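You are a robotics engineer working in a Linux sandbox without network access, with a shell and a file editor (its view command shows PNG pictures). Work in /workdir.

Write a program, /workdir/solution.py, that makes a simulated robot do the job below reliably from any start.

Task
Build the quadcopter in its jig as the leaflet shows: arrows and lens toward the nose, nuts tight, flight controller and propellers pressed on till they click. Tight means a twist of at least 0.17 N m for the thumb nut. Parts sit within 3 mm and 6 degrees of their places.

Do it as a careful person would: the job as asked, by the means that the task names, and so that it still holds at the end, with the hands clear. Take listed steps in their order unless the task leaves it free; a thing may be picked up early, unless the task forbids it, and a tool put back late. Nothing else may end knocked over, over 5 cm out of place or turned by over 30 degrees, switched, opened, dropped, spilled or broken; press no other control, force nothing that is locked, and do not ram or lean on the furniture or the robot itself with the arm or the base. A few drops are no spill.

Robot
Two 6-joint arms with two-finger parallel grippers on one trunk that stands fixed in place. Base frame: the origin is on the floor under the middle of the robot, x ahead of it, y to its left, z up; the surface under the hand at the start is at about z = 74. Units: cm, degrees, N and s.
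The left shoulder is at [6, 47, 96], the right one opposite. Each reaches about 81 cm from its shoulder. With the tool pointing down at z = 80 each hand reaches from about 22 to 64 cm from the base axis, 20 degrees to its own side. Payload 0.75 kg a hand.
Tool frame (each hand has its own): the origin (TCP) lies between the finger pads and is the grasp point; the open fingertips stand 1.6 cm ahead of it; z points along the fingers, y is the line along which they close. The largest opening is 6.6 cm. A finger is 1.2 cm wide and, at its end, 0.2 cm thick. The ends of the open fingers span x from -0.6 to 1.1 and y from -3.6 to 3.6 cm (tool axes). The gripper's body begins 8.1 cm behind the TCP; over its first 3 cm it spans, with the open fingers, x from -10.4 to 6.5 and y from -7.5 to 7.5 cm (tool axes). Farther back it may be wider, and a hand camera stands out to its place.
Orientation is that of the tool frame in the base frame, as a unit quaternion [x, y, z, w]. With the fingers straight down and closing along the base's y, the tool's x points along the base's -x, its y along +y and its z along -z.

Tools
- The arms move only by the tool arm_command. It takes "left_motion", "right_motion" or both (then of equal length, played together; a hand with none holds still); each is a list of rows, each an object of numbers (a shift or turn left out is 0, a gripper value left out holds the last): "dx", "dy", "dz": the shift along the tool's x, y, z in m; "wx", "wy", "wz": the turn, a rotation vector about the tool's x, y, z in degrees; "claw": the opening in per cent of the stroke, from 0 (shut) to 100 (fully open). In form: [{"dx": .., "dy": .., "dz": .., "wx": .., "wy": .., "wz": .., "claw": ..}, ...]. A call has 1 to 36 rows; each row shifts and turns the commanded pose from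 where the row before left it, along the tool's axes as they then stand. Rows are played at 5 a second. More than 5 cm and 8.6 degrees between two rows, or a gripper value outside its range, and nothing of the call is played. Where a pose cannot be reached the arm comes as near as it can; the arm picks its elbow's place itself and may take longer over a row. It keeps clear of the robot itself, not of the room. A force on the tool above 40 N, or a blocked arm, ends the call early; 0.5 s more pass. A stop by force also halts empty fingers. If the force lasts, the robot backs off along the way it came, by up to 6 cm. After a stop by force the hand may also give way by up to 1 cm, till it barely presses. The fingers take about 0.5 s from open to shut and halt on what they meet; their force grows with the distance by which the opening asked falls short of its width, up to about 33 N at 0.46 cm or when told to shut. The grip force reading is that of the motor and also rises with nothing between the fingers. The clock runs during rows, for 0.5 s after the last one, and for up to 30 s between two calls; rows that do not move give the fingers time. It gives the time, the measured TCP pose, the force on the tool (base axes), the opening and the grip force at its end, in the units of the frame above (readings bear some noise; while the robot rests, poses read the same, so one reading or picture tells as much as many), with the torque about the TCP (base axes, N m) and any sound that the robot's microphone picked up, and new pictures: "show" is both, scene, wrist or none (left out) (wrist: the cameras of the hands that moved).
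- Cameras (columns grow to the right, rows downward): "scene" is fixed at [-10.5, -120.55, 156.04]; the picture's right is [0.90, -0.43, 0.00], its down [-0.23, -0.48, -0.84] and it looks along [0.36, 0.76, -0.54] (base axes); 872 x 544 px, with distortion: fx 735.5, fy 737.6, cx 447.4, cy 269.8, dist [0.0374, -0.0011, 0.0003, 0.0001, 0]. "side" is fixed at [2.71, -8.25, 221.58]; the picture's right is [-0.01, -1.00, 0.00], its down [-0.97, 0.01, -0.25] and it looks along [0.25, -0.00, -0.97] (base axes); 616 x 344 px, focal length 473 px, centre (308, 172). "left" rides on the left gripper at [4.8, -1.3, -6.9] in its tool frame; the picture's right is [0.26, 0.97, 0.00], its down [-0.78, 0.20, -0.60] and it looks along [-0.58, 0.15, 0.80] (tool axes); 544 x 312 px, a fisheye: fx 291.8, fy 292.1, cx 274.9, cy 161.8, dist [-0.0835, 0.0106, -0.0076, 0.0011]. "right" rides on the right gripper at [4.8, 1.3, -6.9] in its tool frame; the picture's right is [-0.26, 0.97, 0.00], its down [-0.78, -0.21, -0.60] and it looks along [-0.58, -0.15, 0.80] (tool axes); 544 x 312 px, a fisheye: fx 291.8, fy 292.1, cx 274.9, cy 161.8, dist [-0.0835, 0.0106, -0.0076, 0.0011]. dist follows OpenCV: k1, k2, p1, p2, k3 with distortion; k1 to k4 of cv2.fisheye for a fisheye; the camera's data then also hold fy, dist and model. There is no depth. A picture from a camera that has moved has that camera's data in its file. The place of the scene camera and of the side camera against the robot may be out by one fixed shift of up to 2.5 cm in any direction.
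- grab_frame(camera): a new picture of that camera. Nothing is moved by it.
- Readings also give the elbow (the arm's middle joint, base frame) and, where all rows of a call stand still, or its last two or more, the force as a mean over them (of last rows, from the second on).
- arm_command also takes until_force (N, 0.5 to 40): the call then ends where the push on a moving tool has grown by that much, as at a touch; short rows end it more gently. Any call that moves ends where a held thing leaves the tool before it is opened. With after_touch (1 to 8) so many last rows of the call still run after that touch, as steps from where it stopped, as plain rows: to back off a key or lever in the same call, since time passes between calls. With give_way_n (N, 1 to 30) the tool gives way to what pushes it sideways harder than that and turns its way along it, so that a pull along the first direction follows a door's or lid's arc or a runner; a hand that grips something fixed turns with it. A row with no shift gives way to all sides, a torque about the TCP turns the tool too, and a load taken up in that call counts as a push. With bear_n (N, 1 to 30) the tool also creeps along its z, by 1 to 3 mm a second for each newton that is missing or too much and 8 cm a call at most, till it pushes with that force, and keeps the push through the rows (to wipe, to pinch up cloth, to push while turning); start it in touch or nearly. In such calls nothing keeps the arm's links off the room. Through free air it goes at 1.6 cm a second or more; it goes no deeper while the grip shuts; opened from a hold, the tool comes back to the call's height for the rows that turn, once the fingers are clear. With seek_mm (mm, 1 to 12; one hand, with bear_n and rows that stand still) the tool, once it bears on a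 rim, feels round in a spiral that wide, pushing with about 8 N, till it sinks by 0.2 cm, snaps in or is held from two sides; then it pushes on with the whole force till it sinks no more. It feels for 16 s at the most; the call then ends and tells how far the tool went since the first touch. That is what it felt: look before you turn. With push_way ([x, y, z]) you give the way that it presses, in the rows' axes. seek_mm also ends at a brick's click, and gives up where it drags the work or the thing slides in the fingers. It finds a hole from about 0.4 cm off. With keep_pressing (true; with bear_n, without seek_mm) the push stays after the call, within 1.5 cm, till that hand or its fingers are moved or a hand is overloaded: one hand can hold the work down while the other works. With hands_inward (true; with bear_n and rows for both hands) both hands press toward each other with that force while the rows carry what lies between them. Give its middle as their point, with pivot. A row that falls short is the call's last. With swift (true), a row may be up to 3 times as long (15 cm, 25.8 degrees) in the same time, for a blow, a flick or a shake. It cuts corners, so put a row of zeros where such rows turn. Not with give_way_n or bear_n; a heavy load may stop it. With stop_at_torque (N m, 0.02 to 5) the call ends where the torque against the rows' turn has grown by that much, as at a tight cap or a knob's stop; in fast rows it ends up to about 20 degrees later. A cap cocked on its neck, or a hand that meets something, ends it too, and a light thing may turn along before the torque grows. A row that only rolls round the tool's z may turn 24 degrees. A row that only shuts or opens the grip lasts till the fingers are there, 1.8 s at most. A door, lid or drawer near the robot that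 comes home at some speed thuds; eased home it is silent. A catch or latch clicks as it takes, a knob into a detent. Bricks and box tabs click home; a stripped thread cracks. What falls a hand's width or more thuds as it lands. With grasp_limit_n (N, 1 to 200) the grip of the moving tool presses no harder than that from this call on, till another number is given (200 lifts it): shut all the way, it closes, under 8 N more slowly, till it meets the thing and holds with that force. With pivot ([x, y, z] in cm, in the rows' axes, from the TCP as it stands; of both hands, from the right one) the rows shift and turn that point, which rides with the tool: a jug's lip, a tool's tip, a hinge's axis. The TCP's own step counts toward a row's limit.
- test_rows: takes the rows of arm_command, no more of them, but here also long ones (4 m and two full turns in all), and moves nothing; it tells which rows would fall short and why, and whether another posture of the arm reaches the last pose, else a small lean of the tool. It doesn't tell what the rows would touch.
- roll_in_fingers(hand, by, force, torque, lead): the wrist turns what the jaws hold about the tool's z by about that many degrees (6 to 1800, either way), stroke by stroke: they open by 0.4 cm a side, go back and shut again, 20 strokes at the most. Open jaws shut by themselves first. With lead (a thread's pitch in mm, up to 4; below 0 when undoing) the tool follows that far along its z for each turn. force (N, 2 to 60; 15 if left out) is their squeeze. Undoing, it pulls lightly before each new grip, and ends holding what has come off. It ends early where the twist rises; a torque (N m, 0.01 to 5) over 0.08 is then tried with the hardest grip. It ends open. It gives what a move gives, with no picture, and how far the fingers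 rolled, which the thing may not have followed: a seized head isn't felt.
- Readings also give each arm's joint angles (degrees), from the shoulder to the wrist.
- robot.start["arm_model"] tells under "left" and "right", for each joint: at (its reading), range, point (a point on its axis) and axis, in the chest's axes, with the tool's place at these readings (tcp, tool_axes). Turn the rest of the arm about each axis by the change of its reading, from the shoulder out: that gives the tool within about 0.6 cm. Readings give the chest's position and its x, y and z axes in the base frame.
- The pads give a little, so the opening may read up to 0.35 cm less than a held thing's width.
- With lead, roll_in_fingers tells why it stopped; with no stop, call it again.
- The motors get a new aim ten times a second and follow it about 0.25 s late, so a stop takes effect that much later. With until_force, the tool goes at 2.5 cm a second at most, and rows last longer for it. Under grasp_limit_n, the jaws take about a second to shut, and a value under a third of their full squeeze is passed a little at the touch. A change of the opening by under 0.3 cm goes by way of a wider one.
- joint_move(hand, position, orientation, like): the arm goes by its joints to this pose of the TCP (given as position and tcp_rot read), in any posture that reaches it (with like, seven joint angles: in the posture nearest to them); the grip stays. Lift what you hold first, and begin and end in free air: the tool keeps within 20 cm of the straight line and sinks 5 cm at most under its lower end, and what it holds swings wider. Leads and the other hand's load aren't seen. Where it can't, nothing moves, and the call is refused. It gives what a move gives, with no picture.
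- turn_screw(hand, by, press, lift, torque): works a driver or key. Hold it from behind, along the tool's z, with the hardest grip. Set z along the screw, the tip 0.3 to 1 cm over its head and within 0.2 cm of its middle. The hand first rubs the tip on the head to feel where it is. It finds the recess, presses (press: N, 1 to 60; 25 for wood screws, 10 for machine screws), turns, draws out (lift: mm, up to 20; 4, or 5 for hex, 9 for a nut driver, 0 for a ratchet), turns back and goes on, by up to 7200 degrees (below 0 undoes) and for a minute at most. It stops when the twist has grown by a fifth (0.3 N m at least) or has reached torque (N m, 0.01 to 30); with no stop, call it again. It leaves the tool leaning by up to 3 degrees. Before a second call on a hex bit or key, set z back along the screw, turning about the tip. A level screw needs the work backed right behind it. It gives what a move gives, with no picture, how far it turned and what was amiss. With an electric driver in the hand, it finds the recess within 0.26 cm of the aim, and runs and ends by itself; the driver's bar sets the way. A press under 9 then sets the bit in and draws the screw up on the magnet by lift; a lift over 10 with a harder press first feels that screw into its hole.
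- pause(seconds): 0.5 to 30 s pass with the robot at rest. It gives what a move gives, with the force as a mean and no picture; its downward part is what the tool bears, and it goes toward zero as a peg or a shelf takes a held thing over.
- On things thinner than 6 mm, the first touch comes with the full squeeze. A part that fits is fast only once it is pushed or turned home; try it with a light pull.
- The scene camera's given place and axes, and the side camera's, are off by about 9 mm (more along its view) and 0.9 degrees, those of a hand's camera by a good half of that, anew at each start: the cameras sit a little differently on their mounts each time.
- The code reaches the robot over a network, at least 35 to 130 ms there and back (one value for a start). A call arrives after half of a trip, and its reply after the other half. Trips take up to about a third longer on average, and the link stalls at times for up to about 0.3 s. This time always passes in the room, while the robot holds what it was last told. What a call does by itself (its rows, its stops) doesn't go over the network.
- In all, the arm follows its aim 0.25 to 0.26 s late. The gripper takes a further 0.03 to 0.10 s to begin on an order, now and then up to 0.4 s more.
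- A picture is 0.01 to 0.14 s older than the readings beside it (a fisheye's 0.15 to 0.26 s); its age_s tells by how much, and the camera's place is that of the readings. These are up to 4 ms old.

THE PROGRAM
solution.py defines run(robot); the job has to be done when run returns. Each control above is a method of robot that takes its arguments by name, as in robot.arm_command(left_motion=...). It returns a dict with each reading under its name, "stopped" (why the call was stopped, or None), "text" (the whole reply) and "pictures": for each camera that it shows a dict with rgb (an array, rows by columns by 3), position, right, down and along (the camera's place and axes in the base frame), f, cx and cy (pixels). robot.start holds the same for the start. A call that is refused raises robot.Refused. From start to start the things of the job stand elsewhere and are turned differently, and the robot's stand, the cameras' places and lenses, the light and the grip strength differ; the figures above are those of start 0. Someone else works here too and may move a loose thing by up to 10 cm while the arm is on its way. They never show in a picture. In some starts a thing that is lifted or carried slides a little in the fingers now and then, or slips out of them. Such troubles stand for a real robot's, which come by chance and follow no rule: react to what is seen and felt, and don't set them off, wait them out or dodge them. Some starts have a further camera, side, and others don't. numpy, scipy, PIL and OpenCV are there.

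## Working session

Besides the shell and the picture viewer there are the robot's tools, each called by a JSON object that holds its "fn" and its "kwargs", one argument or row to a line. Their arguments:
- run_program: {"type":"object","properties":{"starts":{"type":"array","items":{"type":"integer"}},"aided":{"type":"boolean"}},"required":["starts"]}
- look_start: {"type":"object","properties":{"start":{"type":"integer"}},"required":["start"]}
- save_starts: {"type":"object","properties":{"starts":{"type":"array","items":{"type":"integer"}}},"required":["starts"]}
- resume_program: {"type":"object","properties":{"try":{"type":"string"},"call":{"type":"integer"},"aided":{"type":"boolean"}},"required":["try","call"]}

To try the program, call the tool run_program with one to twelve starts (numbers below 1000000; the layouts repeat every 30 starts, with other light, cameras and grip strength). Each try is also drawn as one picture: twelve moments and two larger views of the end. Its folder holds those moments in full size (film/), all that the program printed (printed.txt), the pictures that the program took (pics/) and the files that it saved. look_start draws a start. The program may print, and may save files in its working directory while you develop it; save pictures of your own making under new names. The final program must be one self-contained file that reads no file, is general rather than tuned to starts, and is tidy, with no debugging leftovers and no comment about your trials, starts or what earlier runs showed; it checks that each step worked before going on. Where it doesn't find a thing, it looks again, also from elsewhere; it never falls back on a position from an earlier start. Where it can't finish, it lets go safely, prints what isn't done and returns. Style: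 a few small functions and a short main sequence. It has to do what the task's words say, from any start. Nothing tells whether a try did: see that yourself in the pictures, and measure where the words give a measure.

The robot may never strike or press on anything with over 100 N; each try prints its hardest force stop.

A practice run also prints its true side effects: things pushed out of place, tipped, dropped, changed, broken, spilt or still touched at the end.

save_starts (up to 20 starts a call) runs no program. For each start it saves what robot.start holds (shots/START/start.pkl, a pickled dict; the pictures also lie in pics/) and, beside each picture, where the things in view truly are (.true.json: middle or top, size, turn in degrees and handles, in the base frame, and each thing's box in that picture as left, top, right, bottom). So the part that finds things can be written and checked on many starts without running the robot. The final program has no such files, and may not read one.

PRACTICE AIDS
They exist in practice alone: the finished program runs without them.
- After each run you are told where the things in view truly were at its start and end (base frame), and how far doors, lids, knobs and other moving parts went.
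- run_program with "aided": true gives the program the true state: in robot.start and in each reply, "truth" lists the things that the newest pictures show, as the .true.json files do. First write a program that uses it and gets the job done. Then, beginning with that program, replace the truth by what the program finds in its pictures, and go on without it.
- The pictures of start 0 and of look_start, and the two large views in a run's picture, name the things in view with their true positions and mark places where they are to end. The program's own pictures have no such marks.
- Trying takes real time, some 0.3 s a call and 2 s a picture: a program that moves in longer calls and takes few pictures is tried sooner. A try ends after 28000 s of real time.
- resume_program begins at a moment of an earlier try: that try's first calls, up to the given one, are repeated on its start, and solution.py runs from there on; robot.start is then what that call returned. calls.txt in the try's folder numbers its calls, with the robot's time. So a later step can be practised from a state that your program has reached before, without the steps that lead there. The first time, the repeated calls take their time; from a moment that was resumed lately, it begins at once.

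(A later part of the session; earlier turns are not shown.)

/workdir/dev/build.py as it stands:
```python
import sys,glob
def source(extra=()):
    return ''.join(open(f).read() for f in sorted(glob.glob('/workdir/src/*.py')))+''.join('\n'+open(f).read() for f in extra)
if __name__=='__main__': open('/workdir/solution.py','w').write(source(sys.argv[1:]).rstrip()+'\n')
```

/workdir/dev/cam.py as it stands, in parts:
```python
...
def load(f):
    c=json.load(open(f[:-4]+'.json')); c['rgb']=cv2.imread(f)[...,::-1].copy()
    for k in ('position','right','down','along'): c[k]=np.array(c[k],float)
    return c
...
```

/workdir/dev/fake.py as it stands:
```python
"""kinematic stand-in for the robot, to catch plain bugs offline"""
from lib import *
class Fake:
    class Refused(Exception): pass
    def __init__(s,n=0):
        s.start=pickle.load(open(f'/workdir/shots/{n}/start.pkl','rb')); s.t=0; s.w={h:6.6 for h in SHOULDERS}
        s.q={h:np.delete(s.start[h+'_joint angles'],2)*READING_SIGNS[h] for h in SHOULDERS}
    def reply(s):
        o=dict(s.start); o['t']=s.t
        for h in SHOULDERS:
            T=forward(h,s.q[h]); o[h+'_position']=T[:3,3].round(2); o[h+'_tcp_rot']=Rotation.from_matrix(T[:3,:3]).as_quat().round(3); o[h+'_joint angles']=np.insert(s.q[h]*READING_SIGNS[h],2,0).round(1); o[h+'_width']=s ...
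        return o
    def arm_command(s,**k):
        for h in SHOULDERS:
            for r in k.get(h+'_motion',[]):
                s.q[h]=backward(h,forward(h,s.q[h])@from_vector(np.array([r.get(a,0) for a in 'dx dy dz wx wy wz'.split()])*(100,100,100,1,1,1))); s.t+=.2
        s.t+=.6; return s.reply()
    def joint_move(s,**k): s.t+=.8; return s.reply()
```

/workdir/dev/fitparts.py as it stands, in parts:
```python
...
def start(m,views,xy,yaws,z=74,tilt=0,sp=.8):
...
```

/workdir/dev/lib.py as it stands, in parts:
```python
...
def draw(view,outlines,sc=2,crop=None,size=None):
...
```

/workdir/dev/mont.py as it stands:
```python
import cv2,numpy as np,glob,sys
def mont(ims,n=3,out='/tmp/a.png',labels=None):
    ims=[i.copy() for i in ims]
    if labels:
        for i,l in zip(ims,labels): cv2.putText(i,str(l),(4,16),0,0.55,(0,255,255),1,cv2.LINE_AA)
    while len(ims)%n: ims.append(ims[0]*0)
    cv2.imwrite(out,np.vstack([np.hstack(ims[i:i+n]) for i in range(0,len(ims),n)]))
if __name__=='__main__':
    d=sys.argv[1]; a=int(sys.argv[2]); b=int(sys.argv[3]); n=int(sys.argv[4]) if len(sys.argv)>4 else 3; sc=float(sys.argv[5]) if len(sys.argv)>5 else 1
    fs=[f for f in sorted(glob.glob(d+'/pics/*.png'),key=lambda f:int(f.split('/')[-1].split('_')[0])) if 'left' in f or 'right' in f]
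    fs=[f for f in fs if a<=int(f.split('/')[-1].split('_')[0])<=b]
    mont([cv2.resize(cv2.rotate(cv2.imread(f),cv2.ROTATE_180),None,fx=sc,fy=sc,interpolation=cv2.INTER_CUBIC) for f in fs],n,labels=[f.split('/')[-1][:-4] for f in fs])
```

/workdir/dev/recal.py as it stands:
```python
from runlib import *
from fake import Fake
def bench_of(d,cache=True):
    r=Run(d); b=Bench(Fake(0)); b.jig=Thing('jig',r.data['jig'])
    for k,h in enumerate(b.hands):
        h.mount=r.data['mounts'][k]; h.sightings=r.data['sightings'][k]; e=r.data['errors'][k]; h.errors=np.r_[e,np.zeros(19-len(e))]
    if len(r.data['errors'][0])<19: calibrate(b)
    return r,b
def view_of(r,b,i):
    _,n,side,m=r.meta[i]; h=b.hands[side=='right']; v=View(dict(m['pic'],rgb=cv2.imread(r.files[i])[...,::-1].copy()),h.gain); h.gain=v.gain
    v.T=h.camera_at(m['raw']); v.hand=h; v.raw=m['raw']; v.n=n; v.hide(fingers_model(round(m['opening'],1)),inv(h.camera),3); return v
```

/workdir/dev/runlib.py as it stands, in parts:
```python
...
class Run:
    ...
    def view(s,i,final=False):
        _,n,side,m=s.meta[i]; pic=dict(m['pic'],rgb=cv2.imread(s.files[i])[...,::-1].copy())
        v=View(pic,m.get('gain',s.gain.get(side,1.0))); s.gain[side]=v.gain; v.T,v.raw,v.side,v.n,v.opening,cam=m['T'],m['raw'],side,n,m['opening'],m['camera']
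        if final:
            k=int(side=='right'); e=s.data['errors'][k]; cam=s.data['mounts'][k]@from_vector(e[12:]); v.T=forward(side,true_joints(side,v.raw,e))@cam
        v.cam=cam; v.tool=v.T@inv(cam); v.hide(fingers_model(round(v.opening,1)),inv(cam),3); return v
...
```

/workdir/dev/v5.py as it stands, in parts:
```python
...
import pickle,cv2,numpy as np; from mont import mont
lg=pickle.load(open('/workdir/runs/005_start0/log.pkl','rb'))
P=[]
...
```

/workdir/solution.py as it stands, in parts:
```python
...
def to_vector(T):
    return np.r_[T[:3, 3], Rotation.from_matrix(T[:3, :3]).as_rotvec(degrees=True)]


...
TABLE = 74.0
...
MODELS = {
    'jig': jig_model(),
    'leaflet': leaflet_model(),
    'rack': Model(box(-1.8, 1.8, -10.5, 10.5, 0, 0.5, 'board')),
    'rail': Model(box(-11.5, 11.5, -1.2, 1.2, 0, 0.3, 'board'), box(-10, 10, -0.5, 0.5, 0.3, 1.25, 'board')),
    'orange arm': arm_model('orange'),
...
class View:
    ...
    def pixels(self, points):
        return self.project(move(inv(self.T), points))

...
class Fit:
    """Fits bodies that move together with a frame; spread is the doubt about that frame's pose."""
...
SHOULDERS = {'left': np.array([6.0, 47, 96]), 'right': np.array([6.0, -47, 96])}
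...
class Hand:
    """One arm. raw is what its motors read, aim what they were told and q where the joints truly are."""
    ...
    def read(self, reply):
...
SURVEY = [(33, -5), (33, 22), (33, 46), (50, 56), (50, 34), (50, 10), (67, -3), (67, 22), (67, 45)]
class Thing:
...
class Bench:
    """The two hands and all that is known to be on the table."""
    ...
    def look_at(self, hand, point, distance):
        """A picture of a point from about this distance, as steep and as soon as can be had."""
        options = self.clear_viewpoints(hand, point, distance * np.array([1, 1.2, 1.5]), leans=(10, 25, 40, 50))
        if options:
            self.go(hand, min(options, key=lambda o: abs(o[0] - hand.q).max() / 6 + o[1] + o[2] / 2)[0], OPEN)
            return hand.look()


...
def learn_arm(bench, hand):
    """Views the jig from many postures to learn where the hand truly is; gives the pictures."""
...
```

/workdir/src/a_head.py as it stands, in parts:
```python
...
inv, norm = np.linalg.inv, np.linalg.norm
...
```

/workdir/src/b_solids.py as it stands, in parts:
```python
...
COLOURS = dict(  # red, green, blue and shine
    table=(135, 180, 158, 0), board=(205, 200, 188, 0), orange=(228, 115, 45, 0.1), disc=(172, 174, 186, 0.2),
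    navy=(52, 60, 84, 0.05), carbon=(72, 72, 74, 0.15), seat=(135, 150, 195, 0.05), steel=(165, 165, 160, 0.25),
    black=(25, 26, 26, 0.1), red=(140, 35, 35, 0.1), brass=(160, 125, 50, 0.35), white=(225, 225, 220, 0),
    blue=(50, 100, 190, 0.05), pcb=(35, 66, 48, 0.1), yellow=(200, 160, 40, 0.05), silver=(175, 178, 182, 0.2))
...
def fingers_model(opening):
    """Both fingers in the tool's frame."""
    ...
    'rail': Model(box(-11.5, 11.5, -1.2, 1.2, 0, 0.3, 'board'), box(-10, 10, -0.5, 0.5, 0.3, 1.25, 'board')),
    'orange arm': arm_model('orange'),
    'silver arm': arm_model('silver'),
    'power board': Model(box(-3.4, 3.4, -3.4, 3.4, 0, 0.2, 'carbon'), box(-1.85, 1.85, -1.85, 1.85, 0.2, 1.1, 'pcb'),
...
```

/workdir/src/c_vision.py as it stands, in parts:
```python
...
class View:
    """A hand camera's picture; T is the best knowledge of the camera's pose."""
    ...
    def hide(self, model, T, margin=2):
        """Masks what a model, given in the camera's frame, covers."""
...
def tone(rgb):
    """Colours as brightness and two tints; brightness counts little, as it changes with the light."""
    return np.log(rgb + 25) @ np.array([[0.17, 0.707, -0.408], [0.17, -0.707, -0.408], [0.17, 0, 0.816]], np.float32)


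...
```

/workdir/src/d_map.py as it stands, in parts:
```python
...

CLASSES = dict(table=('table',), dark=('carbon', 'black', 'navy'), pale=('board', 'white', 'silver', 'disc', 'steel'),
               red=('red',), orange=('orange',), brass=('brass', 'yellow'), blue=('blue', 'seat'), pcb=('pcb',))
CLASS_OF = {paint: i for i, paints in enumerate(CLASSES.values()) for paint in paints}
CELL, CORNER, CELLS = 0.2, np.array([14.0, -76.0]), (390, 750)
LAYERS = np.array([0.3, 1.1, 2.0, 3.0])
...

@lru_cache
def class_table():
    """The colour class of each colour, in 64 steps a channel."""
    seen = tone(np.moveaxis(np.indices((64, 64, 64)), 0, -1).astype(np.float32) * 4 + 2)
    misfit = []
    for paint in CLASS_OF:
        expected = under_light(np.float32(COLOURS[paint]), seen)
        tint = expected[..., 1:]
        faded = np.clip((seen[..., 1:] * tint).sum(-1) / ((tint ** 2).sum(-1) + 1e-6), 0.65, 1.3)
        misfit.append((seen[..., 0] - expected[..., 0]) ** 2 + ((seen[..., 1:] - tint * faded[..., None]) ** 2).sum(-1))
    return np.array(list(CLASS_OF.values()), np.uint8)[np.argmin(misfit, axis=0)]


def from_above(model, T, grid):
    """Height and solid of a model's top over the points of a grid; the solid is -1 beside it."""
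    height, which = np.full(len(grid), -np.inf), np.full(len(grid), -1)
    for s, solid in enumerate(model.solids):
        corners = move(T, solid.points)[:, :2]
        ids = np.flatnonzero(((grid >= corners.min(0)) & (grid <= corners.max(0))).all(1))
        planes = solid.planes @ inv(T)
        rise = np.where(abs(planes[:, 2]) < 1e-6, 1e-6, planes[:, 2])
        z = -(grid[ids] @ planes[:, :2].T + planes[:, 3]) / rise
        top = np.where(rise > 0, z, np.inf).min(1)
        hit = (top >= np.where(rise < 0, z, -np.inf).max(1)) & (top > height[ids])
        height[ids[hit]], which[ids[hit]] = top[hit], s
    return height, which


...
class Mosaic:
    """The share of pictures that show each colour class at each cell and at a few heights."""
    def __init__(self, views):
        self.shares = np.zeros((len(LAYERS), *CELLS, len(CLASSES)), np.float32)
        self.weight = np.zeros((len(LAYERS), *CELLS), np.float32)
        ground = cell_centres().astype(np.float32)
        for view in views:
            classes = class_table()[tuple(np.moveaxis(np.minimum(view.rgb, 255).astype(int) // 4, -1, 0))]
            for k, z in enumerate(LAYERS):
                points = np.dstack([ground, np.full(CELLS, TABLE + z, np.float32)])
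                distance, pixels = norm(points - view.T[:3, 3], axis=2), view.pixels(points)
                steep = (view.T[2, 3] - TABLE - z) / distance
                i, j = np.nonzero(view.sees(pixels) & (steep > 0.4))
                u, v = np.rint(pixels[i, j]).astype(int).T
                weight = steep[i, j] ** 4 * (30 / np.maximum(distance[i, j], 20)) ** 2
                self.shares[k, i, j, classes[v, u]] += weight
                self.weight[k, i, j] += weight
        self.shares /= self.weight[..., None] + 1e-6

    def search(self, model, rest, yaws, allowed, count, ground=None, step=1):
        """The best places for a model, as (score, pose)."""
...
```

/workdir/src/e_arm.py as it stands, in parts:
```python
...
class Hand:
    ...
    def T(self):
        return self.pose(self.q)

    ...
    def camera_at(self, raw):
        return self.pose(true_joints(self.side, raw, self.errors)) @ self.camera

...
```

View /tmp/a.png

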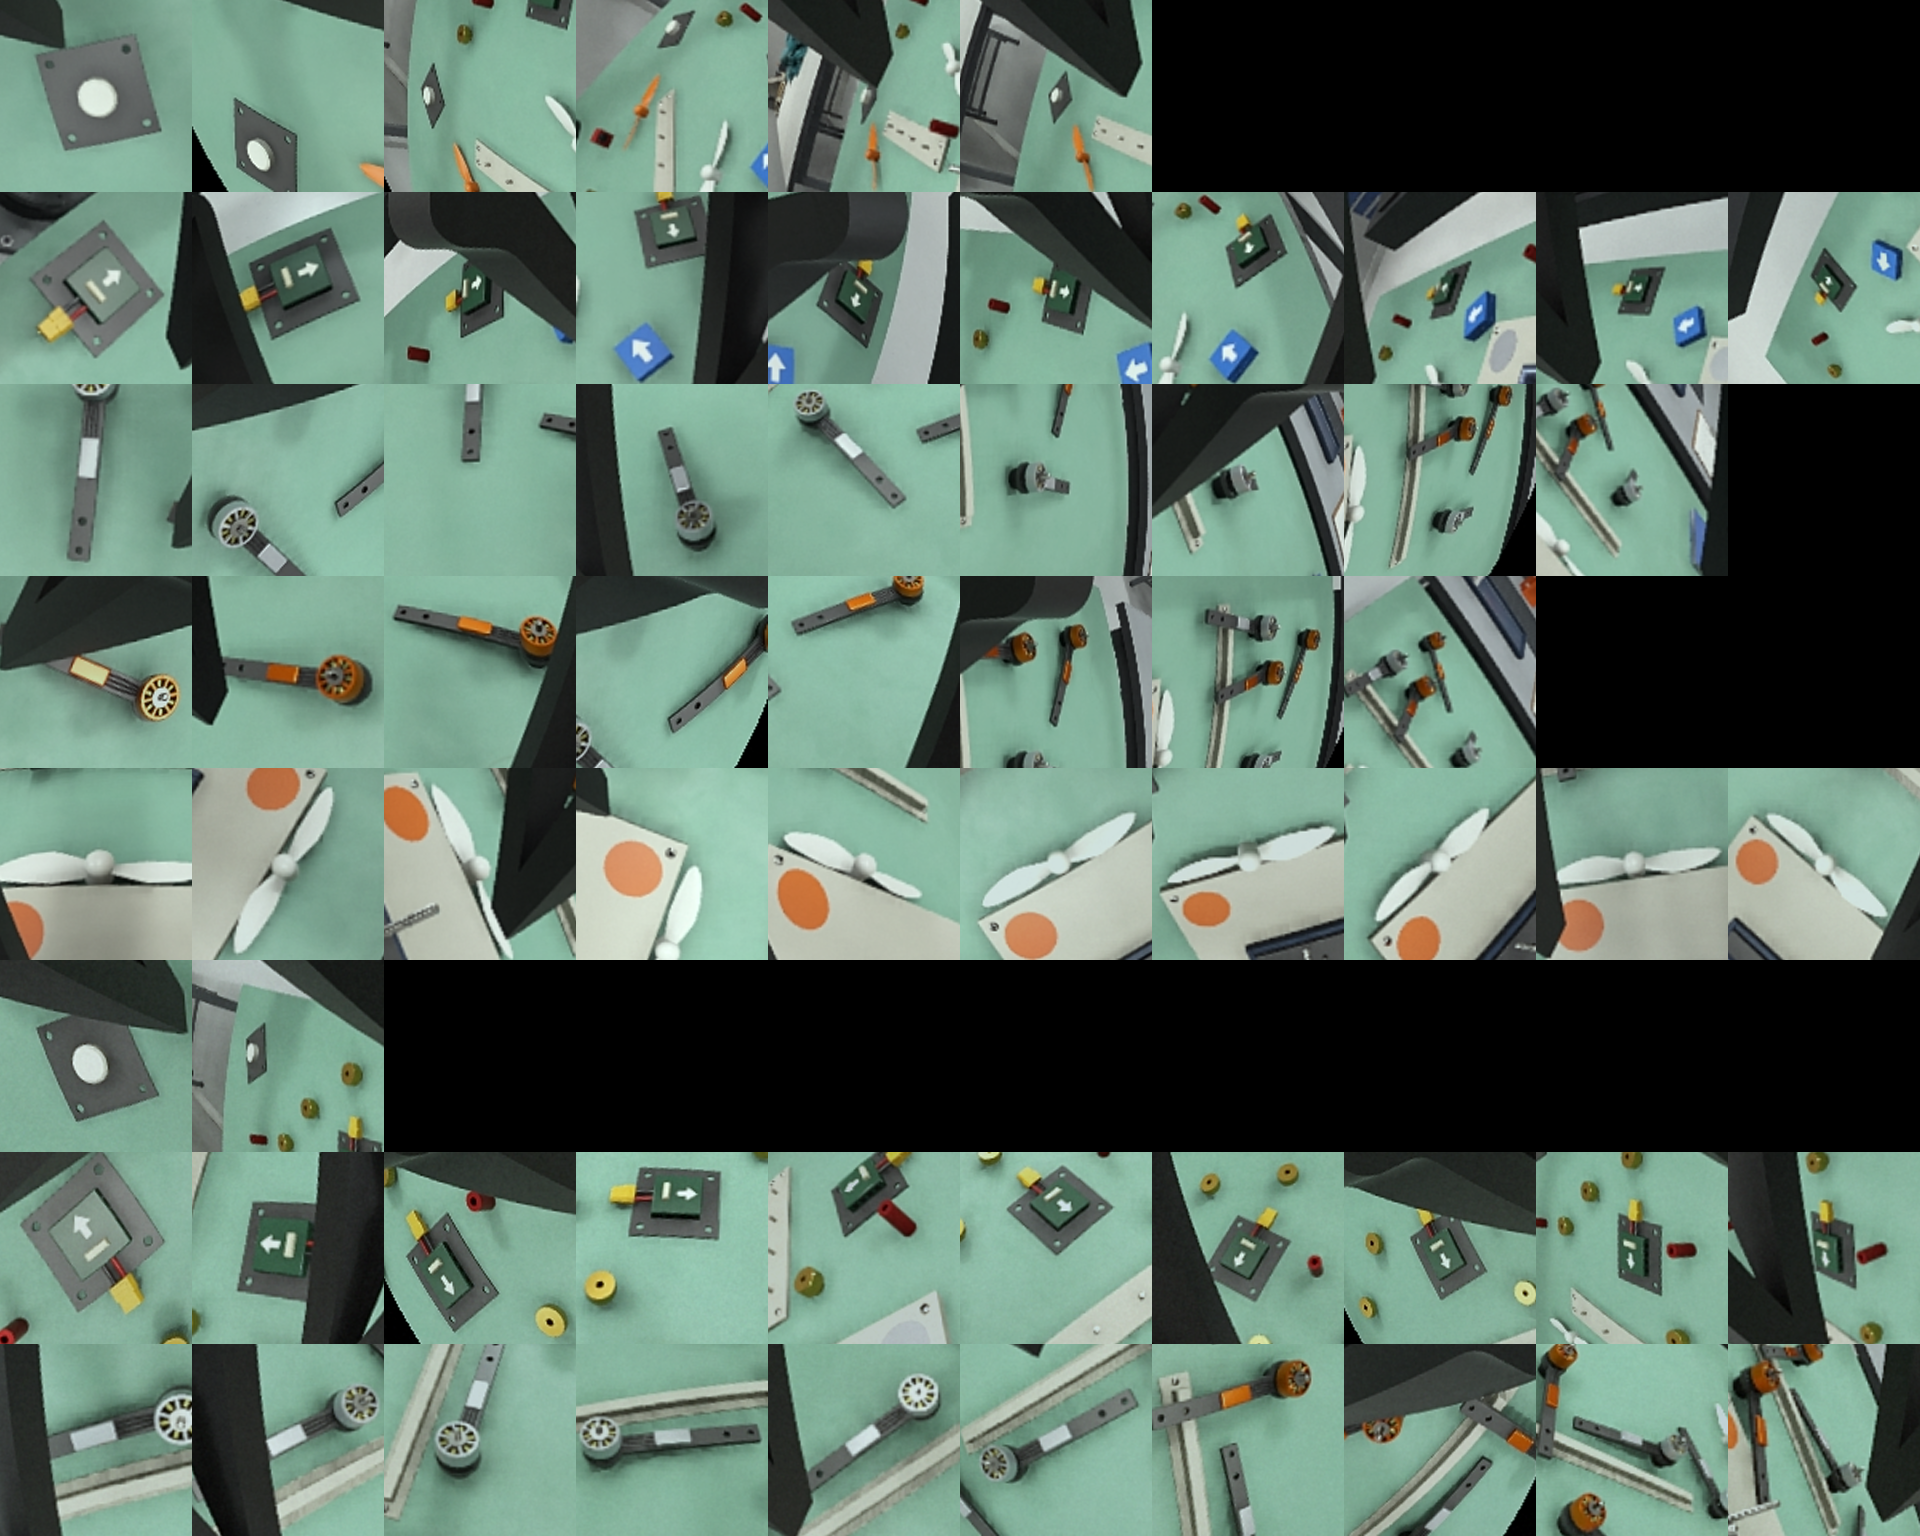

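View /workdir/start0/pics/000_scene.png

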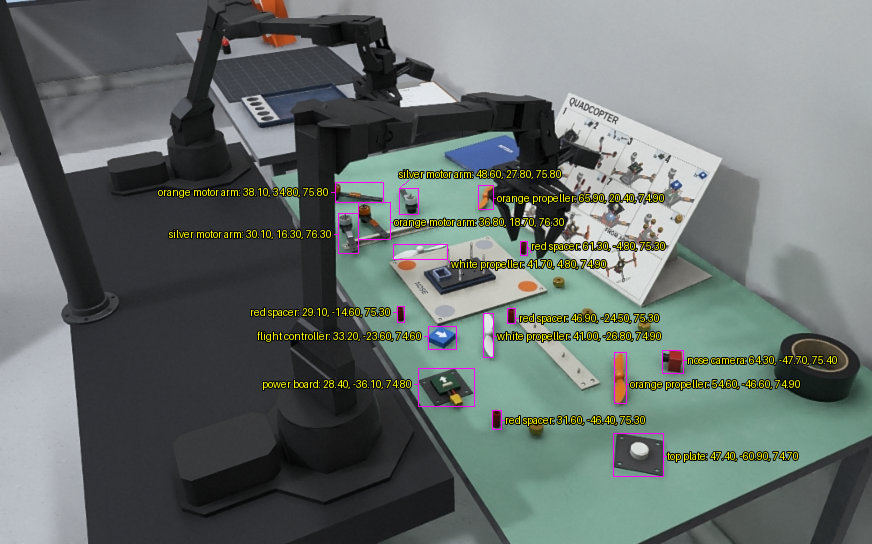

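```bash
cd /workdir; cat > dev/x_log.py <<'EOF'

import pickle, time, base64, zlib, traceback
np.set_printoptions(suppress=True, linewidth=200, precision=3)
LOG, POINTS, STATE = [], [], None
class Logged:
    def __init__(s, robot):
        s.r = robot; s.start = robot.start; s.Refused = robot.Refused; s.n = 0; s.t = robot.start['t']
    def __getattr__(s, name):
        def call(**k):
            o = getattr(s.r, name)(**k); s.n += 1; s.t = o.get('t', s.t)
            LOG.append(('call', s.n, name, k, {a: b for a, b in o.items() if a != 'pictures'}))
            if o.get('stopped') and 'touch' not in o['stopped']: print('  STOPPED', s.n, name, o['stopped'][:150])
            return o
        return call
_look = Hand.look
def look(self, *a, **k):
    v = _look(self, *a, **k); v.n = self.robot.n; v.side = self.side
    LOG.append(('view', self.robot.n, self.side, dict(T=v.T, raw=v.raw, opening=self.opening, camera=self.camera, gain=v.gain, pic={a: b for a, b in self.reply['pictures'][self.side].items() if a != 'rgb'})))
    return v
Hand.look = look
_play = Hand.play
def play(self, aims, *a, **k):
    r0, a0 = self.raw, self.aim
    o = _play(self, aims, *a, **k)
    LOG.append(('play', self.robot.n, self.side, dict(raw0=r0, aim0=a0, aim=self.aim, raw=self.raw, heading=self.heading.copy(), q=self.q)))
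    return o
Hand.play = play
_fit = Fit.__init__
def _name(m): return next((k for k, v in MODELS.items() if v is m), None)
def fit_init(self, view, *a, **k):
    _fit(self, view, *a, **k)
    if hasattr(view, 'n') and hasattr(self, 'last'):
        LOG.append(('fit', view.n, view.side, dict(names=[_name(m) for m, T in self.bodies], T=self.T, score=self.score, count=self.count, pixels=self.last.pixels.astype(np.float32), good=self.agreement > .4)))
Fit.__init__ = fit_init
def state_of(bench):
    things = list(bench.things)
    if bench.jig and bench.jig not in things: things.append(bench.jig)
    def enc(x):
        if isinstance(x, Thing):
            if x not in things: things.append(x)
            return ('@thing', things.index(x))
        if isinstance(x, Hand): return ('@hand', bench.hands.index(x))
        if isinstance(x, Model): return ('@model', _name(x))
        if isinstance(x, list): return [enc(y) for y in x]
        if isinstance(x, tuple): return tuple(enc(y) for y in x)
        if isinstance(x, dict): return {k: enc(y) for k, y in x.items()}
        return x
    d = lambda o, skip: {k: enc(v) for k, v in vars(o).items() if k not in skip}
    s = dict(bench=d(bench, ('hands', 'robot', 'views')), hands=[d(h, ('robot', 'reply')) for h in bench.hands])
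    s['things'] = [d(t, ()) for t in things]; s['n'] = getattr(bench.hands[0].robot, 'n', 0)
    return pickle.loads(pickle.dumps(s))
def restore(bench, s):
    things = [Thing(t['name'], t['T']) for t in s['things']]
    def dec(x):
        if isinstance(x, tuple) and len(x) == 2 and isinstance(x[0], str) and x[0][:1] == '@':
            return things[x[1]] if x[0] == '@thing' else bench.hands[x[1]] if x[0] == '@hand' else MODELS[x[1]]
        if isinstance(x, list): return [dec(y) for y in x]
        if isinstance(x, tuple): return tuple(dec(y) for y in x)
        if isinstance(x, dict): return {k: dec(y) for k, y in x.items()}
        return x
    for o, d in [(bench, s['bench']), *zip(bench.hands, s['hands']), *zip(things, s['things'])]:
        for k, v in d.items(): setattr(o, k, dec(v))
    bench.hands[0].robot.n = s['n']
def checkpoint(bench, label):
    s = state_of(bench); POINTS.append((label, s)); print(f"[{s['n']}] t={bench.hands[0].robot.t:.0f} {label}")
def save(**more):
    pickle.dump(dict(log=LOG, points=POINTS, **more), open('log.pkl', 'wb'))
def begin(robot):
    robot = Logged(robot); bench = Bench(robot)
    if STATE: restore(bench, pickle.loads(zlib.decompress(base64.b64decode(STATE))))
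    return robot, bench
EOF
cat > dev/x_survey.py <<'EOF'

def run(robot):
    robot, bench = begin(robot)
    try:
        for hand in bench.hands:
            learn_arm(bench, hand)
            print(hand.side, len(hand.sightings), to_vector(bench.jig.T), robot.n, robot.t)
            way = np.sign(SHOULDERS[hand.side][1])
            for x, y in SURVEY:
                if bench.look_at(hand, np.array([x, way * y, TABLE]), 30) is None: print('no view', x, y)
        checkpoint(bench, 'survey')
    finally:
        save()
EOF
python3 dev/build.py dev/x_log.py dev/x_survey.py; python3 -c "
import ast;ast.parse(open('/workdir/solution.py').read())"
```

```text
(no output)
```

{"fn": "run_program", "kwargs": {
  "starts": [0,2,5,10,22,25,8,17]
}}

```text
start 0: the program ran to its end; ended at 196 s after 121 calls; force stops 0; side effects: none; picture: runs/009_start0/film.png
truly, at the start (base frame, cm): orange motor arm middle [38.1, 34.8, 75.8], turned 149.0 degrees; silver motor arm middle [30.1, 16.3, 76.3], turned 80.0 degrees; orange motor arm middle [36.8, 18.7, 76.3], turned 94.0 degrees; silver motor arm middle [48.6, 27.8, 75.8], turned -101.0 degrees; power board middle [28.4, -36.1, 74.8], turned 180.0 degrees; nose camera middle [64.3, -47.7, 75.4], turned -128.0 degrees; red spacer middle [29.1, -14.6, 75.3], turned 91.0 degrees; red spacer middle [46.9, -24.5, 75.3], turned 97.0 degrees; red spacer middle [61.3, -4.8, 75.3], turned -32.0 degrees; red spacer middle [31.6, -46.4, 75.3], turned 108.0 degrees; top plate middle [47.4, -60.9, 74.7], turned 50.0 degrees; orange propeller middle [65.9, 20.4, 74.9], turned 138.0 degrees; white propeller middle [41.0, -26.8, 74.9], turned -26.0 degrees; orange propeller middle [54.6, -46.6, 74.9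], turned 142.0 degrees; white propeller middle [41.7, 4.8, 74.9], turned 90.0 degrees; flight controller middle [33.2, -23.6, 74.6], turned 28.0 degrees
truly, at the end (base frame, cm): orange motor arm middle [38.1, 34.8, 75.8], turned 149.0 degrees; silver motor arm middle [30.1, 16.3, 76.3], turned 80.0 degrees; orange motor arm middle [36.8, 18.7, 76.3], turned 94.0 degrees; silver motor arm middle [48.6, 27.8, 75.8], turned -101.0 degrees; power board middle [28.4, -36.1, 74.8], turned 180.0 degrees; nose camera middle [64.3, -47.7, 75.4], turned -128.0 degrees; red spacer middle [29.1, -14.6, 75.3], turned 91.0 degrees; red spacer middle [46.9, -24.5, 75.3], turned 97.0 degrees; red spacer middle [61.3, -4.8, 75.3], turned -32.0 degrees; red spacer middle [31.6, -46.4, 75.3], turned 108.0 degrees; top plate middle [47.4, -60.9, 74.7], turned 50.0 degrees; orange propeller middle [65.9, 20.4, 74.9], turned 138.0 degrees; white propeller middle [41.0, -26.8, 74.9], turned -26.0 degrees; orange propeller middle [54.6, -46.6, 74.9], turned 142.0 degrees; white propeller middle [41.7, 4.8, 74.9], turned 90.0 degrees; flight controller middle [33.2, -23.6, 74.6], turned 28.0 degrees
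left 10 [46.723 -7.698 74.     0.     0.     0.298] 35 62.3
right 10 [46.239 -8.109 74.     0.     0.    -0.146] 94 164.9
[121] t=196 survey

start 2: the program ran to its end; ended at 188 s after 122 calls; force stops 0; side effects: none; picture: runs/009_start2/film.png
truly, at the start (base frame, cm): orange motor arm middle [50.2, 40.7, 75.8], turned 161.0 degrees; silver motor arm middle [59.9, 44.9, 75.8], turned -91.0 degrees; orange motor arm middle [41.9, 20.9, 76.2], turned 174.0 degrees; silver motor arm middle [41.3, 50.6, 75.8], turned 13.0 degrees; power board middle [35.1, 6.4, 74.8], turned -122.0 degrees; nose camera middle [31.5, -16.1, 75.4], turned -174.0 degrees; red spacer middle [55.2, -18.6, 75.8], turned 155.0 degrees; red spacer middle [66.4, -5.6, 75.3], turned 5.0 degrees; red spacer middle [46.7, -27.4, 75.3], turned 118.0 degrees; red spacer middle [40.8, -25.3, 75.3], turned 101.0 degrees; top plate middle [32.4, -28.2, 74.7], turned -102.0 degrees; orange propeller middle [65.4, 18.5, 75.0], turned 44.0 degrees; white propeller middle [61.6, -39.5, 74.9], turned -71.0 degrees; orange propeller middle [66.1, -20.6, 74.9], turned 179.0 degrees; white propeller middle [68.4, 44.7, 74.9], turned 152.0 degrees; flight controller middle [72.5, -20.2, 74.6], turned 93.0 degrees
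truly, at the end (base frame, cm): orange motor arm middle [50.2, 40.7, 75.8], turned 161.0 degrees; silver motor arm middle [59.9, 44.9, 75.8], turned -91.0 degrees; orange motor arm middle [41.9, 20.9, 76.2], turned 174.0 degrees; silver motor arm middle [41.3, 50.6, 75.8], turned 13.0 degrees; power board middle [35.1, 6.4, 74.8], turned -122.0 degrees; nose camera middle [31.5, -16.1, 75.4], turned -174.0 degrees; red spacer middle [55.2, -18.6, 75.8], turned 155.0 degrees; red spacer middle [66.4, -5.6, 75.3], turned 5.0 degrees; red spacer middle [46.7, -27.4, 75.3], turned 118.0 degrees; red spacer middle [40.8, -25.3, 75.3], turned 101.0 degrees; top plate middle [32.4, -28.2, 74.7], turned -102.0 degrees; orange propeller middle [65.4, 18.5, 75.0], turned 44.0 degrees; white propeller middle [61.6, -39.5, 74.9], turned -71.0 degrees; orange propeller middle [66.1, -20.6, 74.9], turned 179.0 degrees; white propeller middle [68.4, 44.7, 74.9], turned 152.0 degrees; flight controller middle [72.5, -20.2, 74.6], turned 93.0 degrees
left 10 [49.96  11.554 74.     0.     0.    -0.241] 36 67.2
right 10 [50.477 12.255 74.     0.     0.     0.436] 95 157.7
[122] t=188 survey

start 5: the program ran to its end; ended at 213 s after 120 calls; force stops 0; side effects: none; picture: runs/009_start5/film.png
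truly, at the start (base frame, cm): orange motor arm middle [29.1, 19.9, 75.8], turned -68.0 degrees; silver motor arm middle [37.0, 33.7, 76.3], turned 88.0 degrees; orange motor arm middle [44.7, 29.1, 76.3], turned -118.0 degrees; silver motor arm middle [36.7, 48.8, 75.8], turned -161.0 degrees; power board middle [35.8, -19.3, 74.8], turned 174.0 degrees; nose camera middle [65.3, -5.4, 75.4], turned 168.0 degrees; red spacer middle [62.6, 19.3, 75.3], turned 148.0 degrees; red spacer middle [60.0, -17.5, 75.3], turned 100.0 degrees; red spacer middle [27.8, -7.6, 75.3], turned 40.0 degrees; red spacer middle [59.6, -29.3, 75.3], turned 84.0 degrees; top plate middle [34.1, -32.5, 74.7], turned 63.0 degrees; orange propeller middle [52.9, 25.2, 74.9], turned -2.0 degrees; white propeller middle [71.6, -22.5, 74.9], turned -37.0 degrees; orange propeller middle [41.2, -7.2, 74.9], turned 77.0 degrees; white propeller middle [63.1, 31.3, 74.9], turned 151.0 degrees; flight controller middle [31.6, 3.4, 74.6], turned -124.0 degrees
truly, at the end (base frame, cm): orange motor arm middle [29.1, 19.9, 75.8], turned -68.0 degrees; silver motor arm middle [37.0, 33.7, 76.3], turned 88.0 degrees; orange motor arm middle [44.7, 29.1, 76.3], turned -118.0 degrees; silver motor arm middle [36.7, 48.8, 75.8], turned -161.0 degrees; power board middle [35.8, -19.3, 74.8], turned 174.0 degrees; nose camera middle [65.3, -5.4, 75.4], turned 168.0 degrees; red spacer middle [62.6, 19.3, 75.3], turned 148.0 degrees; red spacer middle [60.0, -17.5, 75.3], turned 100.0 degrees; red spacer middle [27.8, -7.6, 75.3], turned 40.0 degrees; red spacer middle [59.6, -29.3, 75.3], turned 84.0 degrees; top plate middle [34.1, -32.5, 74.7], turned 63.0 degrees; orange propeller middle [52.9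, 25.2, 74.9], turned -2.0 degrees; white propeller middle [71.6, -22.5, 74.9], turned -37.0 degrees; orange propeller middle [41.2, -7.2, 74.9], turned 77.0 degrees; white propeller middle [63.1, 31.3, 74.9], turned 151.0 degrees; flight controller middle [31.6, 3.4, 74.6], turned -124.0 degrees
left 10 [46.386  7.399 74.     0.     0.     0.352] 34 75.0
right 10 [45.888  6.896 74.     0.     0.    -0.362] 93 179.1
[120] t=213 survey

start 10: the program ran to its end; ended at 207 s after 123 calls; force stops 0; side effects: none; picture: runs/009_start10/film.png
truly, at the start (base frame, cm): orange motor arm middle [33.0, 14.6, 76.3], turned 47.0 degrees; silver motor arm middle [42.6, 0.9, 75.8], turned 170.0 degrees; orange motor arm middle [58.0, 0.1, 75.8], turned -44.0 degrees; silver motor arm middle [35.3, 30.8, 75.8], turned -27.0 degrees; power board middle [34.0, -32.7, 74.8], turned 134.0 degrees; nose camera middle [69.3, -38.8, 75.4], turned -45.0 degrees; red spacer middle [68.2, -32.6, 75.3], turned 128.0 degrees; red spacer middle [28.1, -13.5, 75.3], turned 119.0 degrees; red spacer middle [72.9, -33.1, 75.3], turned -20.0 degrees; red spacer middle [37.7, -45.8, 75.3], turned -112.0 degrees; top plate middle [30.2, -46.3, 74.7], turned 115.0 degrees; orange propeller middle [57.4, 18.1, 74.9], turned 28.0 degrees; white propeller middle [44.1, -40.2, 74.9], turned -170.0 degrees; orange propeller middle [62.9, -49.2, 74.9], turned -97.0 degrees; white propeller middle [47.1, 23.7, 74.9], turned 0.0 degrees; flight controller middle [36.9, -56.4, 74.6], turned -143.0 degrees
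truly, at the end (base frame, cm): orange motor arm middle [33.0, 14.6, 76.3], turned 47.0 degrees; silver motor arm middle [42.6, 0.9, 75.8], turned 170.0 degrees; orange motor arm middle [58.0, 0.1, 75.8], turned -44.0 degrees; silver motor arm middle [35.3, 30.8, 75.8], turned -27.0 degrees; power board middle [34.0, -32.7, 74.8], turned 134.0 degrees; nose camera middle [69.3, -38.8, 75.4], turned -45.0 degrees; red spacer middle [68.2, -32.6, 75.3], turned 128.0 degrees; red spacer middle [28.1, -13.5, 75.3], turned 119.0 degrees; red spacer middle [72.9, -33.1, 75.3], turned -20.0 degrees; red spacer middle [37.7, -45.8, 75.3], turned -112.0 degrees; top plate middle [30.2, -46.3, 74.7], turned 115.0 degrees; orange propeller middle [57.4, 18.1, 74.9], turned 28.0 degrees; white propeller middle [44.1, -40.2, 74.9], turned -170.0 degrees; orange propeller middle [62.9, -49.2, 74.9], turned -97.0 degrees; white propeller middle [47.1, 23.7, 74.9], turned 0.0 degrees; flight controller middle [36.9, -56.4, 74.6], turned -143.0 degrees
left 10 [ 44.748 -13.695  74.      0.      0.     -0.849] 35 56.0
right 10 [ 46.326 -12.532  74.      0.      0.      0.333] 96 175.3
[123] t=207 survey

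start 22: the program ran to its end; ended at 191 s after 118 calls; force stops 0; side effects: none; picture: runs/009_start22/film.png
truly, at the start (base frame, cm): orange motor arm middle [32.8, 27.8, 76.3], turned 132.0 degrees; silver motor arm middle [60.1, 14.7, 75.8], turned -29.0 degrees; orange motor arm middle [60.4, 24.1, 75.8], turned -163.0 degrees; silver motor arm middle [44.5, 40.2, 75.8], turned -22.0 degrees; power board middle [33.7, -10.1, 74.8], turned 107.0 degrees; nose camera middle [36.0, -45.8, 75.4], turned 99.0 degrees; red spacer middle [42.9, 17.8, 75.3], turned 169.0 degrees; red spacer middle [64.2, 5.8, 75.3], turned 55.0 degrees; red spacer middle [53.5, -29.4, 75.8], turned 80.0 degrees; red spacer middle [61.3, -41.6, 75.3], turned -180.0 degrees; top plate middle [40.0, -26.4, 74.7], turned 11.0 degrees; orange propeller middle [67.8, 36.6, 74.9], turned 109.0 degrees; white propeller middle [51.2, -20.4, 74.9], turned -175.0 degrees; orange propeller middle [62.7, -30.4, 74.9], turned 167.0 degrees; white propeller middle [35.7, 11.7, 74.9], turned -154.0 degrees; flight controller middle [39.7, -37.3, 74.6], turned 162.0 degrees
truly, at the end (base frame, cm): orange motor arm middle [32.8, 27.8, 76.3], turned 132.0 degrees; silver motor arm middle [60.1, 14.7, 75.8], turned -29.0 degrees; orange motor arm middle [60.4, 24.1, 75.8], turned -163.0 degrees; silver motor arm middle [44.5, 40.2, 75.8], turned -22.0 degrees; power board middle [33.7, -10.1, 74.8], turned 107.0 degrees; nose camera middle [36.0, -45.8, 75.4], turned 99.0 degrees; red spacer middle [42.9, 17.8, 75.3], turned 169.0 degrees; red spacer middle [64.2, 5.8, 75.3], turned 55.0 degrees; red spacer middle [53.5, -29.4, 75.8], turned 80.0 degrees; red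 spacer middle [61.3, -41.6, 75.3], turned -180.0 degrees; top plate middle [40.0, -26.4, 74.7], turned 11.0 degrees; orange propeller middle [67.8, 36.6, 74.9], turned 109.0 degrees; white propeller middle [51.2, -20.4, 74.9], turned -175.0 degrees; orange propeller middle [62.7, -30.4, 74.9], turned 167.0 degrees; white propeller middle [35.7, 11.7, 74.9], turned -154.0 degrees; flight controller middle [39.7, -37.3, 74.6], turned 162.0 degrees
left 10 [50.295  1.912 74.     0.     0.    -0.111] 32 61.5
right 10 [50.516  2.116 74.     0.     0.     0.225] 91 157.9
[118] t=191 survey

start 25: the program ran to its end; ended at 198 s after 118 calls; force stops 0; side effects: none; picture: runs/009_start25/film.png
truly, at the start (base frame, cm): orange motor arm middle [30.0, 39.2, 75.8], turned -81.0 degrees; silver motor arm middle [45.9, 34.1, 75.8], turned -133.0 degrees; orange motor arm middle [36.2, 8.4, 76.2], turned 101.0 degrees; silver motor arm middle [60.3, 25.4, 75.8], turned -119.0 degrees; power board middle [31.5, -18.8, 74.8], turned 155.0 degrees; nose camera middle [60.7, -39.9, 75.4], turned -13.0 degrees; red spacer middle [45.2, -41.8, 75.3], turned 46.0 degrees; red spacer middle [28.2, -7.7, 75.3], turned 177.0 degrees; red spacer middle [46.9, -52.5, 75.3], turned -167.0 degrees; red spacer middle [26.9, -50.2, 75.3], turned 73.0 degrees; top plate middle [40.8, -29.9, 74.7], turned -88.0 degrees; orange propeller middle [52.3, 12.1, 74.9], turned -69.0 degrees; white propeller middle [73.7, -29.3, 74.9], turned -31.0 degrees; orange propeller middle [42.8, -48.3, 74.9], turned 92.0 degrees; white propeller middle [62.6, 2.0, 74.9], turned 178.0 degrees; flight controller middle [60.4, -14.1, 74.6], turned 78.0 degrees
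truly, at the end (base frame, cm): orange motor arm middle [30.0, 39.2, 75.8], turned -81.0 degrees; silver motor arm middle [45.9, 34.1, 75.8], turned -133.0 degrees; orange motor arm middle [36.2, 8.4, 76.2], turned 101.0 degrees; silver motor arm middle [60.3, 25.4, 75.8], turned -119.0 degrees; power board middle [31.5, -18.8, 74.8], turned 155.0 degrees; nose camera middle [60.7, -39.9, 75.4], turned -13.0 degrees; red spacer middle [45.2, -41.8, 75.3], turned 46.0 degrees; red spacer middle [28.2, -7.7, 75.3], turned 177.0 degrees; red spacer middle [46.9, -52.5, 75.3], turned -167.0 degrees; red spacer middle [26.9, -50.2, 75.3], turned 73.0 degrees; top plate middle [40.8, -29.9, 74.7], turned -88.0 degrees; orange propeller middle [52.3, 12.1, 74.9], turned -69.0 degrees; white propeller middle [73.7, -29.3, 74.9], turned -31.0 degrees; orange propeller middle [42.8, -48.3, 74.9], turned 92.0 degrees; white propeller middle [62.6, 2.0, 74.9], turned 178.0 degrees; flight controller middle [60.4, -14.1, 74.6], turned 78.0 degrees
left 10 [45.684 -3.759 74.     0.     0.    -0.637] 32 61.7
right 10 [46.251 -3.262 74.     0.     0.    -0.143] 91 166.3
[118] t=198 survey

start 8: the program ran to its end; ended at 210 s after 119 calls; force stops 0; side effects: none; picture: runs/009_start8/film.png
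truly, at the start (base frame, cm): orange motor arm middle [43.0, 47.0, 75.8], turned -64.0 degrees; silver motor arm middle [33.0, 46.2, 75.8], turned -111.0 degrees; orange motor arm middle [56.6, 47.8, 75.8], turned -71.0 degrees; silver motor arm middle [26.8, 28.1, 75.8], turned -88.0 degrees; power board middle [35.5, -10.4, 74.8], turned 54.0 degrees; nose camera middle [40.2, -29.4, 75.4], turned 49.0 degrees; red spacer middle [32.2, -23.1, 75.3], turned 32.0 degrees; red spacer middle [32.7, -19.1, 75.3], turned -37.0 degrees; red spacer middle [64.8, -17.3, 75.3], turned -54.0 degrees; red spacer middle [64.1, -7.4, 75.3], turned -166.0 degrees; top plate middle [37.2, -41.4, 74.7], turned 178.0 degrees; orange propeller middle [50.4, 22.1, 74.9], turned 66.0 degrees; white propeller middle [53.7, -22.2, 74.9], turned 16.0 degrees; orange propeller middle [71.6, -25.7, 74.9], turned 12.0 degrees; white propeller middle [54.7, 34.6, 74.9], turned 83.0 degrees; flight controller middle [26.8, 13.4, 74.6], turned -106.0 degrees
truly, at the end (base frame, cm): orange motor arm middle [43.0, 47.0, 75.8], turned -64.0 degrees; silver motor arm middle [33.0, 46.2, 75.8], turned -111.0 degrees; orange motor arm middle [56.6, 47.8, 75.8], turned -71.0 degrees; silver motor arm middle [26.8, 28.1, 75.8], turned -88.0 degrees; power board middle [35.5, -10.4, 74.8], turned 54.0 degrees; nose camera middle [40.2, -29.4, 75.4], turned 49.0 degrees; red spacer middle [32.2, -23.1, 75.3], turned 32.0 degrees; red spacer middle [32.7, -19.1, 75.3], turned -37.0 degrees; red spacer middle [64.8, -17.3, 75.3], turned -54.0 degrees; red spacer middle [64.1, -7.4, 75.3], turned -166.0 degrees; top plate middle [37.2, -41.4, 74.7], turned 178.0 degrees; orange propeller middle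 [50.4, 22.1, 74.9], turned 66.0 degrees; white propeller middle [53.7, -22.2, 74.9], turned 16.0 degrees; orange propeller middle [71.6, -25.7, 74.9], turned 12.0 degrees; white propeller middle [54.7, 34.6, 74.9], turned 83.0 degrees; flight controller middle [26.8, 13.4, 74.6], turned -106.0 degrees
left 10 [46.205  7.291 74.     0.     0.     0.343] 33 68.7
right 10 [45.732  6.794 74.     0.     0.    -0.292] 92 174.7
[119] t=210 survey

start 17: the program ran to its end; ended at 207 s after 120 calls; force stops 0; side effects: none; picture: runs/009_start17/film.png
truly, at the start (base frame, cm): orange motor arm middle [29.4, 17.2, 75.8], turned 107.0 degrees; silver motor arm middle [33.0, 41.8, 75.8], turned 18.0 degrees; orange motor arm middle [54.2, 16.3, 76.2], turned 22.0 degrees; silver motor arm middle [48.0, 23.6, 75.8], turned 1.0 degrees; power board middle [34.0, -11.4, 74.8], turned -78.0 degrees; nose camera middle [51.4, -7.2, 75.4], turned -121.0 degrees; red spacer middle [42.8, -13.0, 75.3], turned -172.0 degrees; red spacer middle [30.3, 2.4, 75.3], turned -91.0 degrees; red spacer middle [60.5, -13.7, 75.3], turned 36.0 degrees; red spacer middle [43.8, -6.9, 75.3], turned 107.0 degrees; top plate middle [33.4, -21.6, 74.7], turned -84.0 degrees; orange propeller middle [56.9, 34.9, 74.9], turned -15.0 degrees; white propeller middle [54.8, -23.4, 74.9], turned 116.0 degrees; orange propeller middle [59.6, -2.4, 74.9], turned 161.0 degrees; white propeller middle [68.9, 36.5, 74.9], turned -96.0 degrees; flight controller middle [62.2, 8.5, 74.6], turned 173.0 degrees
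truly, at the end (base frame, cm): orange motor arm middle [29.4, 17.2, 75.8], turned 107.0 degrees; silver motor arm middle [33.0, 41.8, 75.8], turned 18.0 degrees; orange motor arm middle [54.2, 16.3, 76.2], turned 22.0 degrees; silver motor arm middle [48.0, 23.6, 75.8], turned 1.0 degrees; power board middle [34.0, -11.4, 74.8], turned -78.0 degrees; nose camera middle [51.4, -7.2, 75.4], turned -121.0 degrees; red spacer middle [42.8, -13.0, 75.3], turned -172.0 degrees; red spacer middle [30.3, 2.4, 75.3], turned -91.0 degrees; red spacer middle [60.5, -13.7, 75.3], turned 36.0 degrees; red spacer middle [43.8, -6.9, 75.3], turned 107.0 degrees; top plate middle [33.4, -21.6, 74.7], turned -84.0 degrees; orange propeller middle [56.9, 34.9, 74.9], turned -15.0 degrees; white propeller middle [54.8, -23.4, 74.9], turned 116.0 degrees; orange propeller middle [59.6, -2.4, 74.9], turned 161.0 degrees; white propeller middle [68.9, 36.5, 74.9], turned -96.0 degrees; flight controller middle [62.2, 8.5, 74.6], turned 173.0 degrees
left 10 [47.542  8.451 74.     0.     0.     1.526] 33 64.6
right 10 [46.115  6.86  74.     0.     0.    -0.371] 93 173.1
[120] t=207 survey
```

```bash
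cd /workdir; cat > dev/runlib.py <<'EOF'
from lib import *
import os,re,json
from fake import Fake
exec(open('/workdir/dev/x_log.py').read().split('_look = ')[0]); _s=open('/workdir/dev/x_log.py').read()
exec('def _name(m): return next((k for k, v in MODELS.items() if v is m), None)\n'+_s[_s.index('def state_of'):])
class Run:
    def __init__(s,d):
        s.d=d if d.startswith('/') else sorted(glob.glob('/workdir/runs/'+d+('' if '_' in d else '_*')))[0]
        s.data=pickle.load(open(s.d+'/log.pkl','rb')); s.log=s.data['log']; s.points=s.data['points']; s.start=int(re.search(r'start(\d+)',s.d).group(1))
        fs=[f for f in glob.glob(s.d+'/pics/*.png') if re.search(r'/\d+_(left|right).png',f) and not os.path.basename(f).startswith('000_')]
        fs.sort(key=lambda f:int(os.path.basename(f).split('_')[0])); s.meta=[e for e in s.log if e[0]=='view']
        s.files=fs[len(fs)-len(s.meta):] if len(s.meta) else []
    def bench(s,k=-1):
        b=Bench(Logged(Fake(s.start%30)))
        if isinstance(k,str): k=[i for i,p in enumerate(s.points) if k in p[0]][-1]
        restore(b,s.points[k][1]); return b
    def view(s,i,b=None):
        _,n,side,m=s.meta[i]; v=View(dict(m['pic'],rgb=cv2.imread(s.files[i])[...,::-1].copy()),m['gain'])
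        v.T,v.raw,v.side,v.n,v.opening,cam=m['T'],m['raw'],side,n,m['opening'],m['camera']
        if b: v.hand=h=b.hands[side=='right']; v.T=h.camera_at(v.raw); cam=h.camera
        v.cam=cam; v.tool=v.T@inv(cam); v.hide(fingers_model(round(v.opening,1)),inv(cam),3); return v
    def views(s,b=None): return [s.view(i,b) for i in range(len(s.meta))]
    def at(s,n): return int(np.argmin([abs(e[1]-n) for e in s.meta]))
    def calls(s): return [e for e in s.log if e[0]=='call']
def image(v,sc=1): return draw(v,[],sc)
NAMES={'orange motor arm':'orange arm','silver motor arm':'silver arm','nose camera':'camera','red spacer':'spacer'}
def true_things(s):
    out={}
    for f in glob.glob(f'/workdir/shots/{s%30}/pics/*.true.json'):
        for t in json.load(open(f))['things']: out[tuple(t['centre'])]=(NAMES.get(t['name'],t['name']),np.array(t['centre']),t['yaw'])
    return list(out.values())
EOF
rm dev/recal.py
python3 - <<'EOF'
import re
p='/workdir/src/d_map.py'; s=open(p).read()
a=s.index('CLASSES = '); b=s.index('CELL, CORNER')
s=s[:a]+'''CLASSES = dict(table=('table',), dark=('carbon', 'black', 'navy'), board=('board',), white=('white',),
               grey=('silver', 'disc', 'steel'), red=('red',), orange=('orange',), brass=('brass', 'yellow'),
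               blue=('blue', 'seat'), pcb=('pcb',))
CLASS_OF = {paint: i for i, paints in enumerate(CLASSES.values()) for paint in paints}
'''+s[b:]
a=s.index('@lru_cache\ndef class_table'); b=s.index('def from_above')
s=s[:a]+'''@lru_cache
def class_table():
    """How well each colour, in 64 steps a channel, fits each class in shade, light or glare."""
    seen = tone(np.moveaxis(np.indices((64, 64, 64)), 0, -1).astype(np.float32) * 4 + 2)
    misfit = np.full((64, 64, 64, len(CLASSES)), np.inf, np.float32)
    for paint, c in CLASS_OF.items():
        *colour, shine = COLOURS[paint]
        for light, glare in [*zip((0.45, 0.6, 0.72, 0.85, 1, 1.12), [0] * 6), *zip([1] * 4, (100, 200, 350, 500))]:
            expected = tone(np.minimum(light * np.float32(colour) + glare * shine, 255).astype(np.float32))
            rare = 0.012 * (1 - light) ** 2 + 2e-5 * glare * (shine > 0)
            misfit[..., c] = np.minimum(misfit[..., c], ((seen - expected) ** 2 * (0.5, 1, 1)).sum(-1) + rare)
    return np.exp((misfit.min(-1, keepdims=True) - misfit) / 0.004)


'''+s[b:]
s=s.replace("self.shares[k, i, j, classes[v, u]] += weight","self.shares[k, i, j] += classes[v, u] * weight[:, None]")
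open(p,'w').write(s)
EOF
cat > /tmp/t.py <<'EOF'
import sys; sys.path.insert(0,'/workdir/dev')
from runlib import *
PAL=np.array([(135,180,158),(40,40,40),(215,190,150),(255,255,255),(130,130,160),(200,0,0),(255,130,0),(220,200,0),(0,60,255),(0,90,30)])
ims=[]
for s in sys.argv[1:]:
    r=Run('009_start'+s); b=r.bench(); vs=r.views(b); t=time.time(); m=Mosaic(vs); print(time.time()-t)
    sh=m.shares[1]; im=((sh/(sh.sum(-1,keepdims=True)+1e-6))@PAL).astype(np.uint8)[::-1,::-1,::-1].copy()
    ims.append(cv2.resize(im[60:,30:-30],None,fx=1.4,fy=1.4))
mont(ims,2)
EOF
python3 /tmp/t.py 2 5 10 17 22 25
```

```text
6.271446704864502
5.08058500289917
4.864502429962158
4.861076831817627
4.817253351211548
4.805439472198486
```

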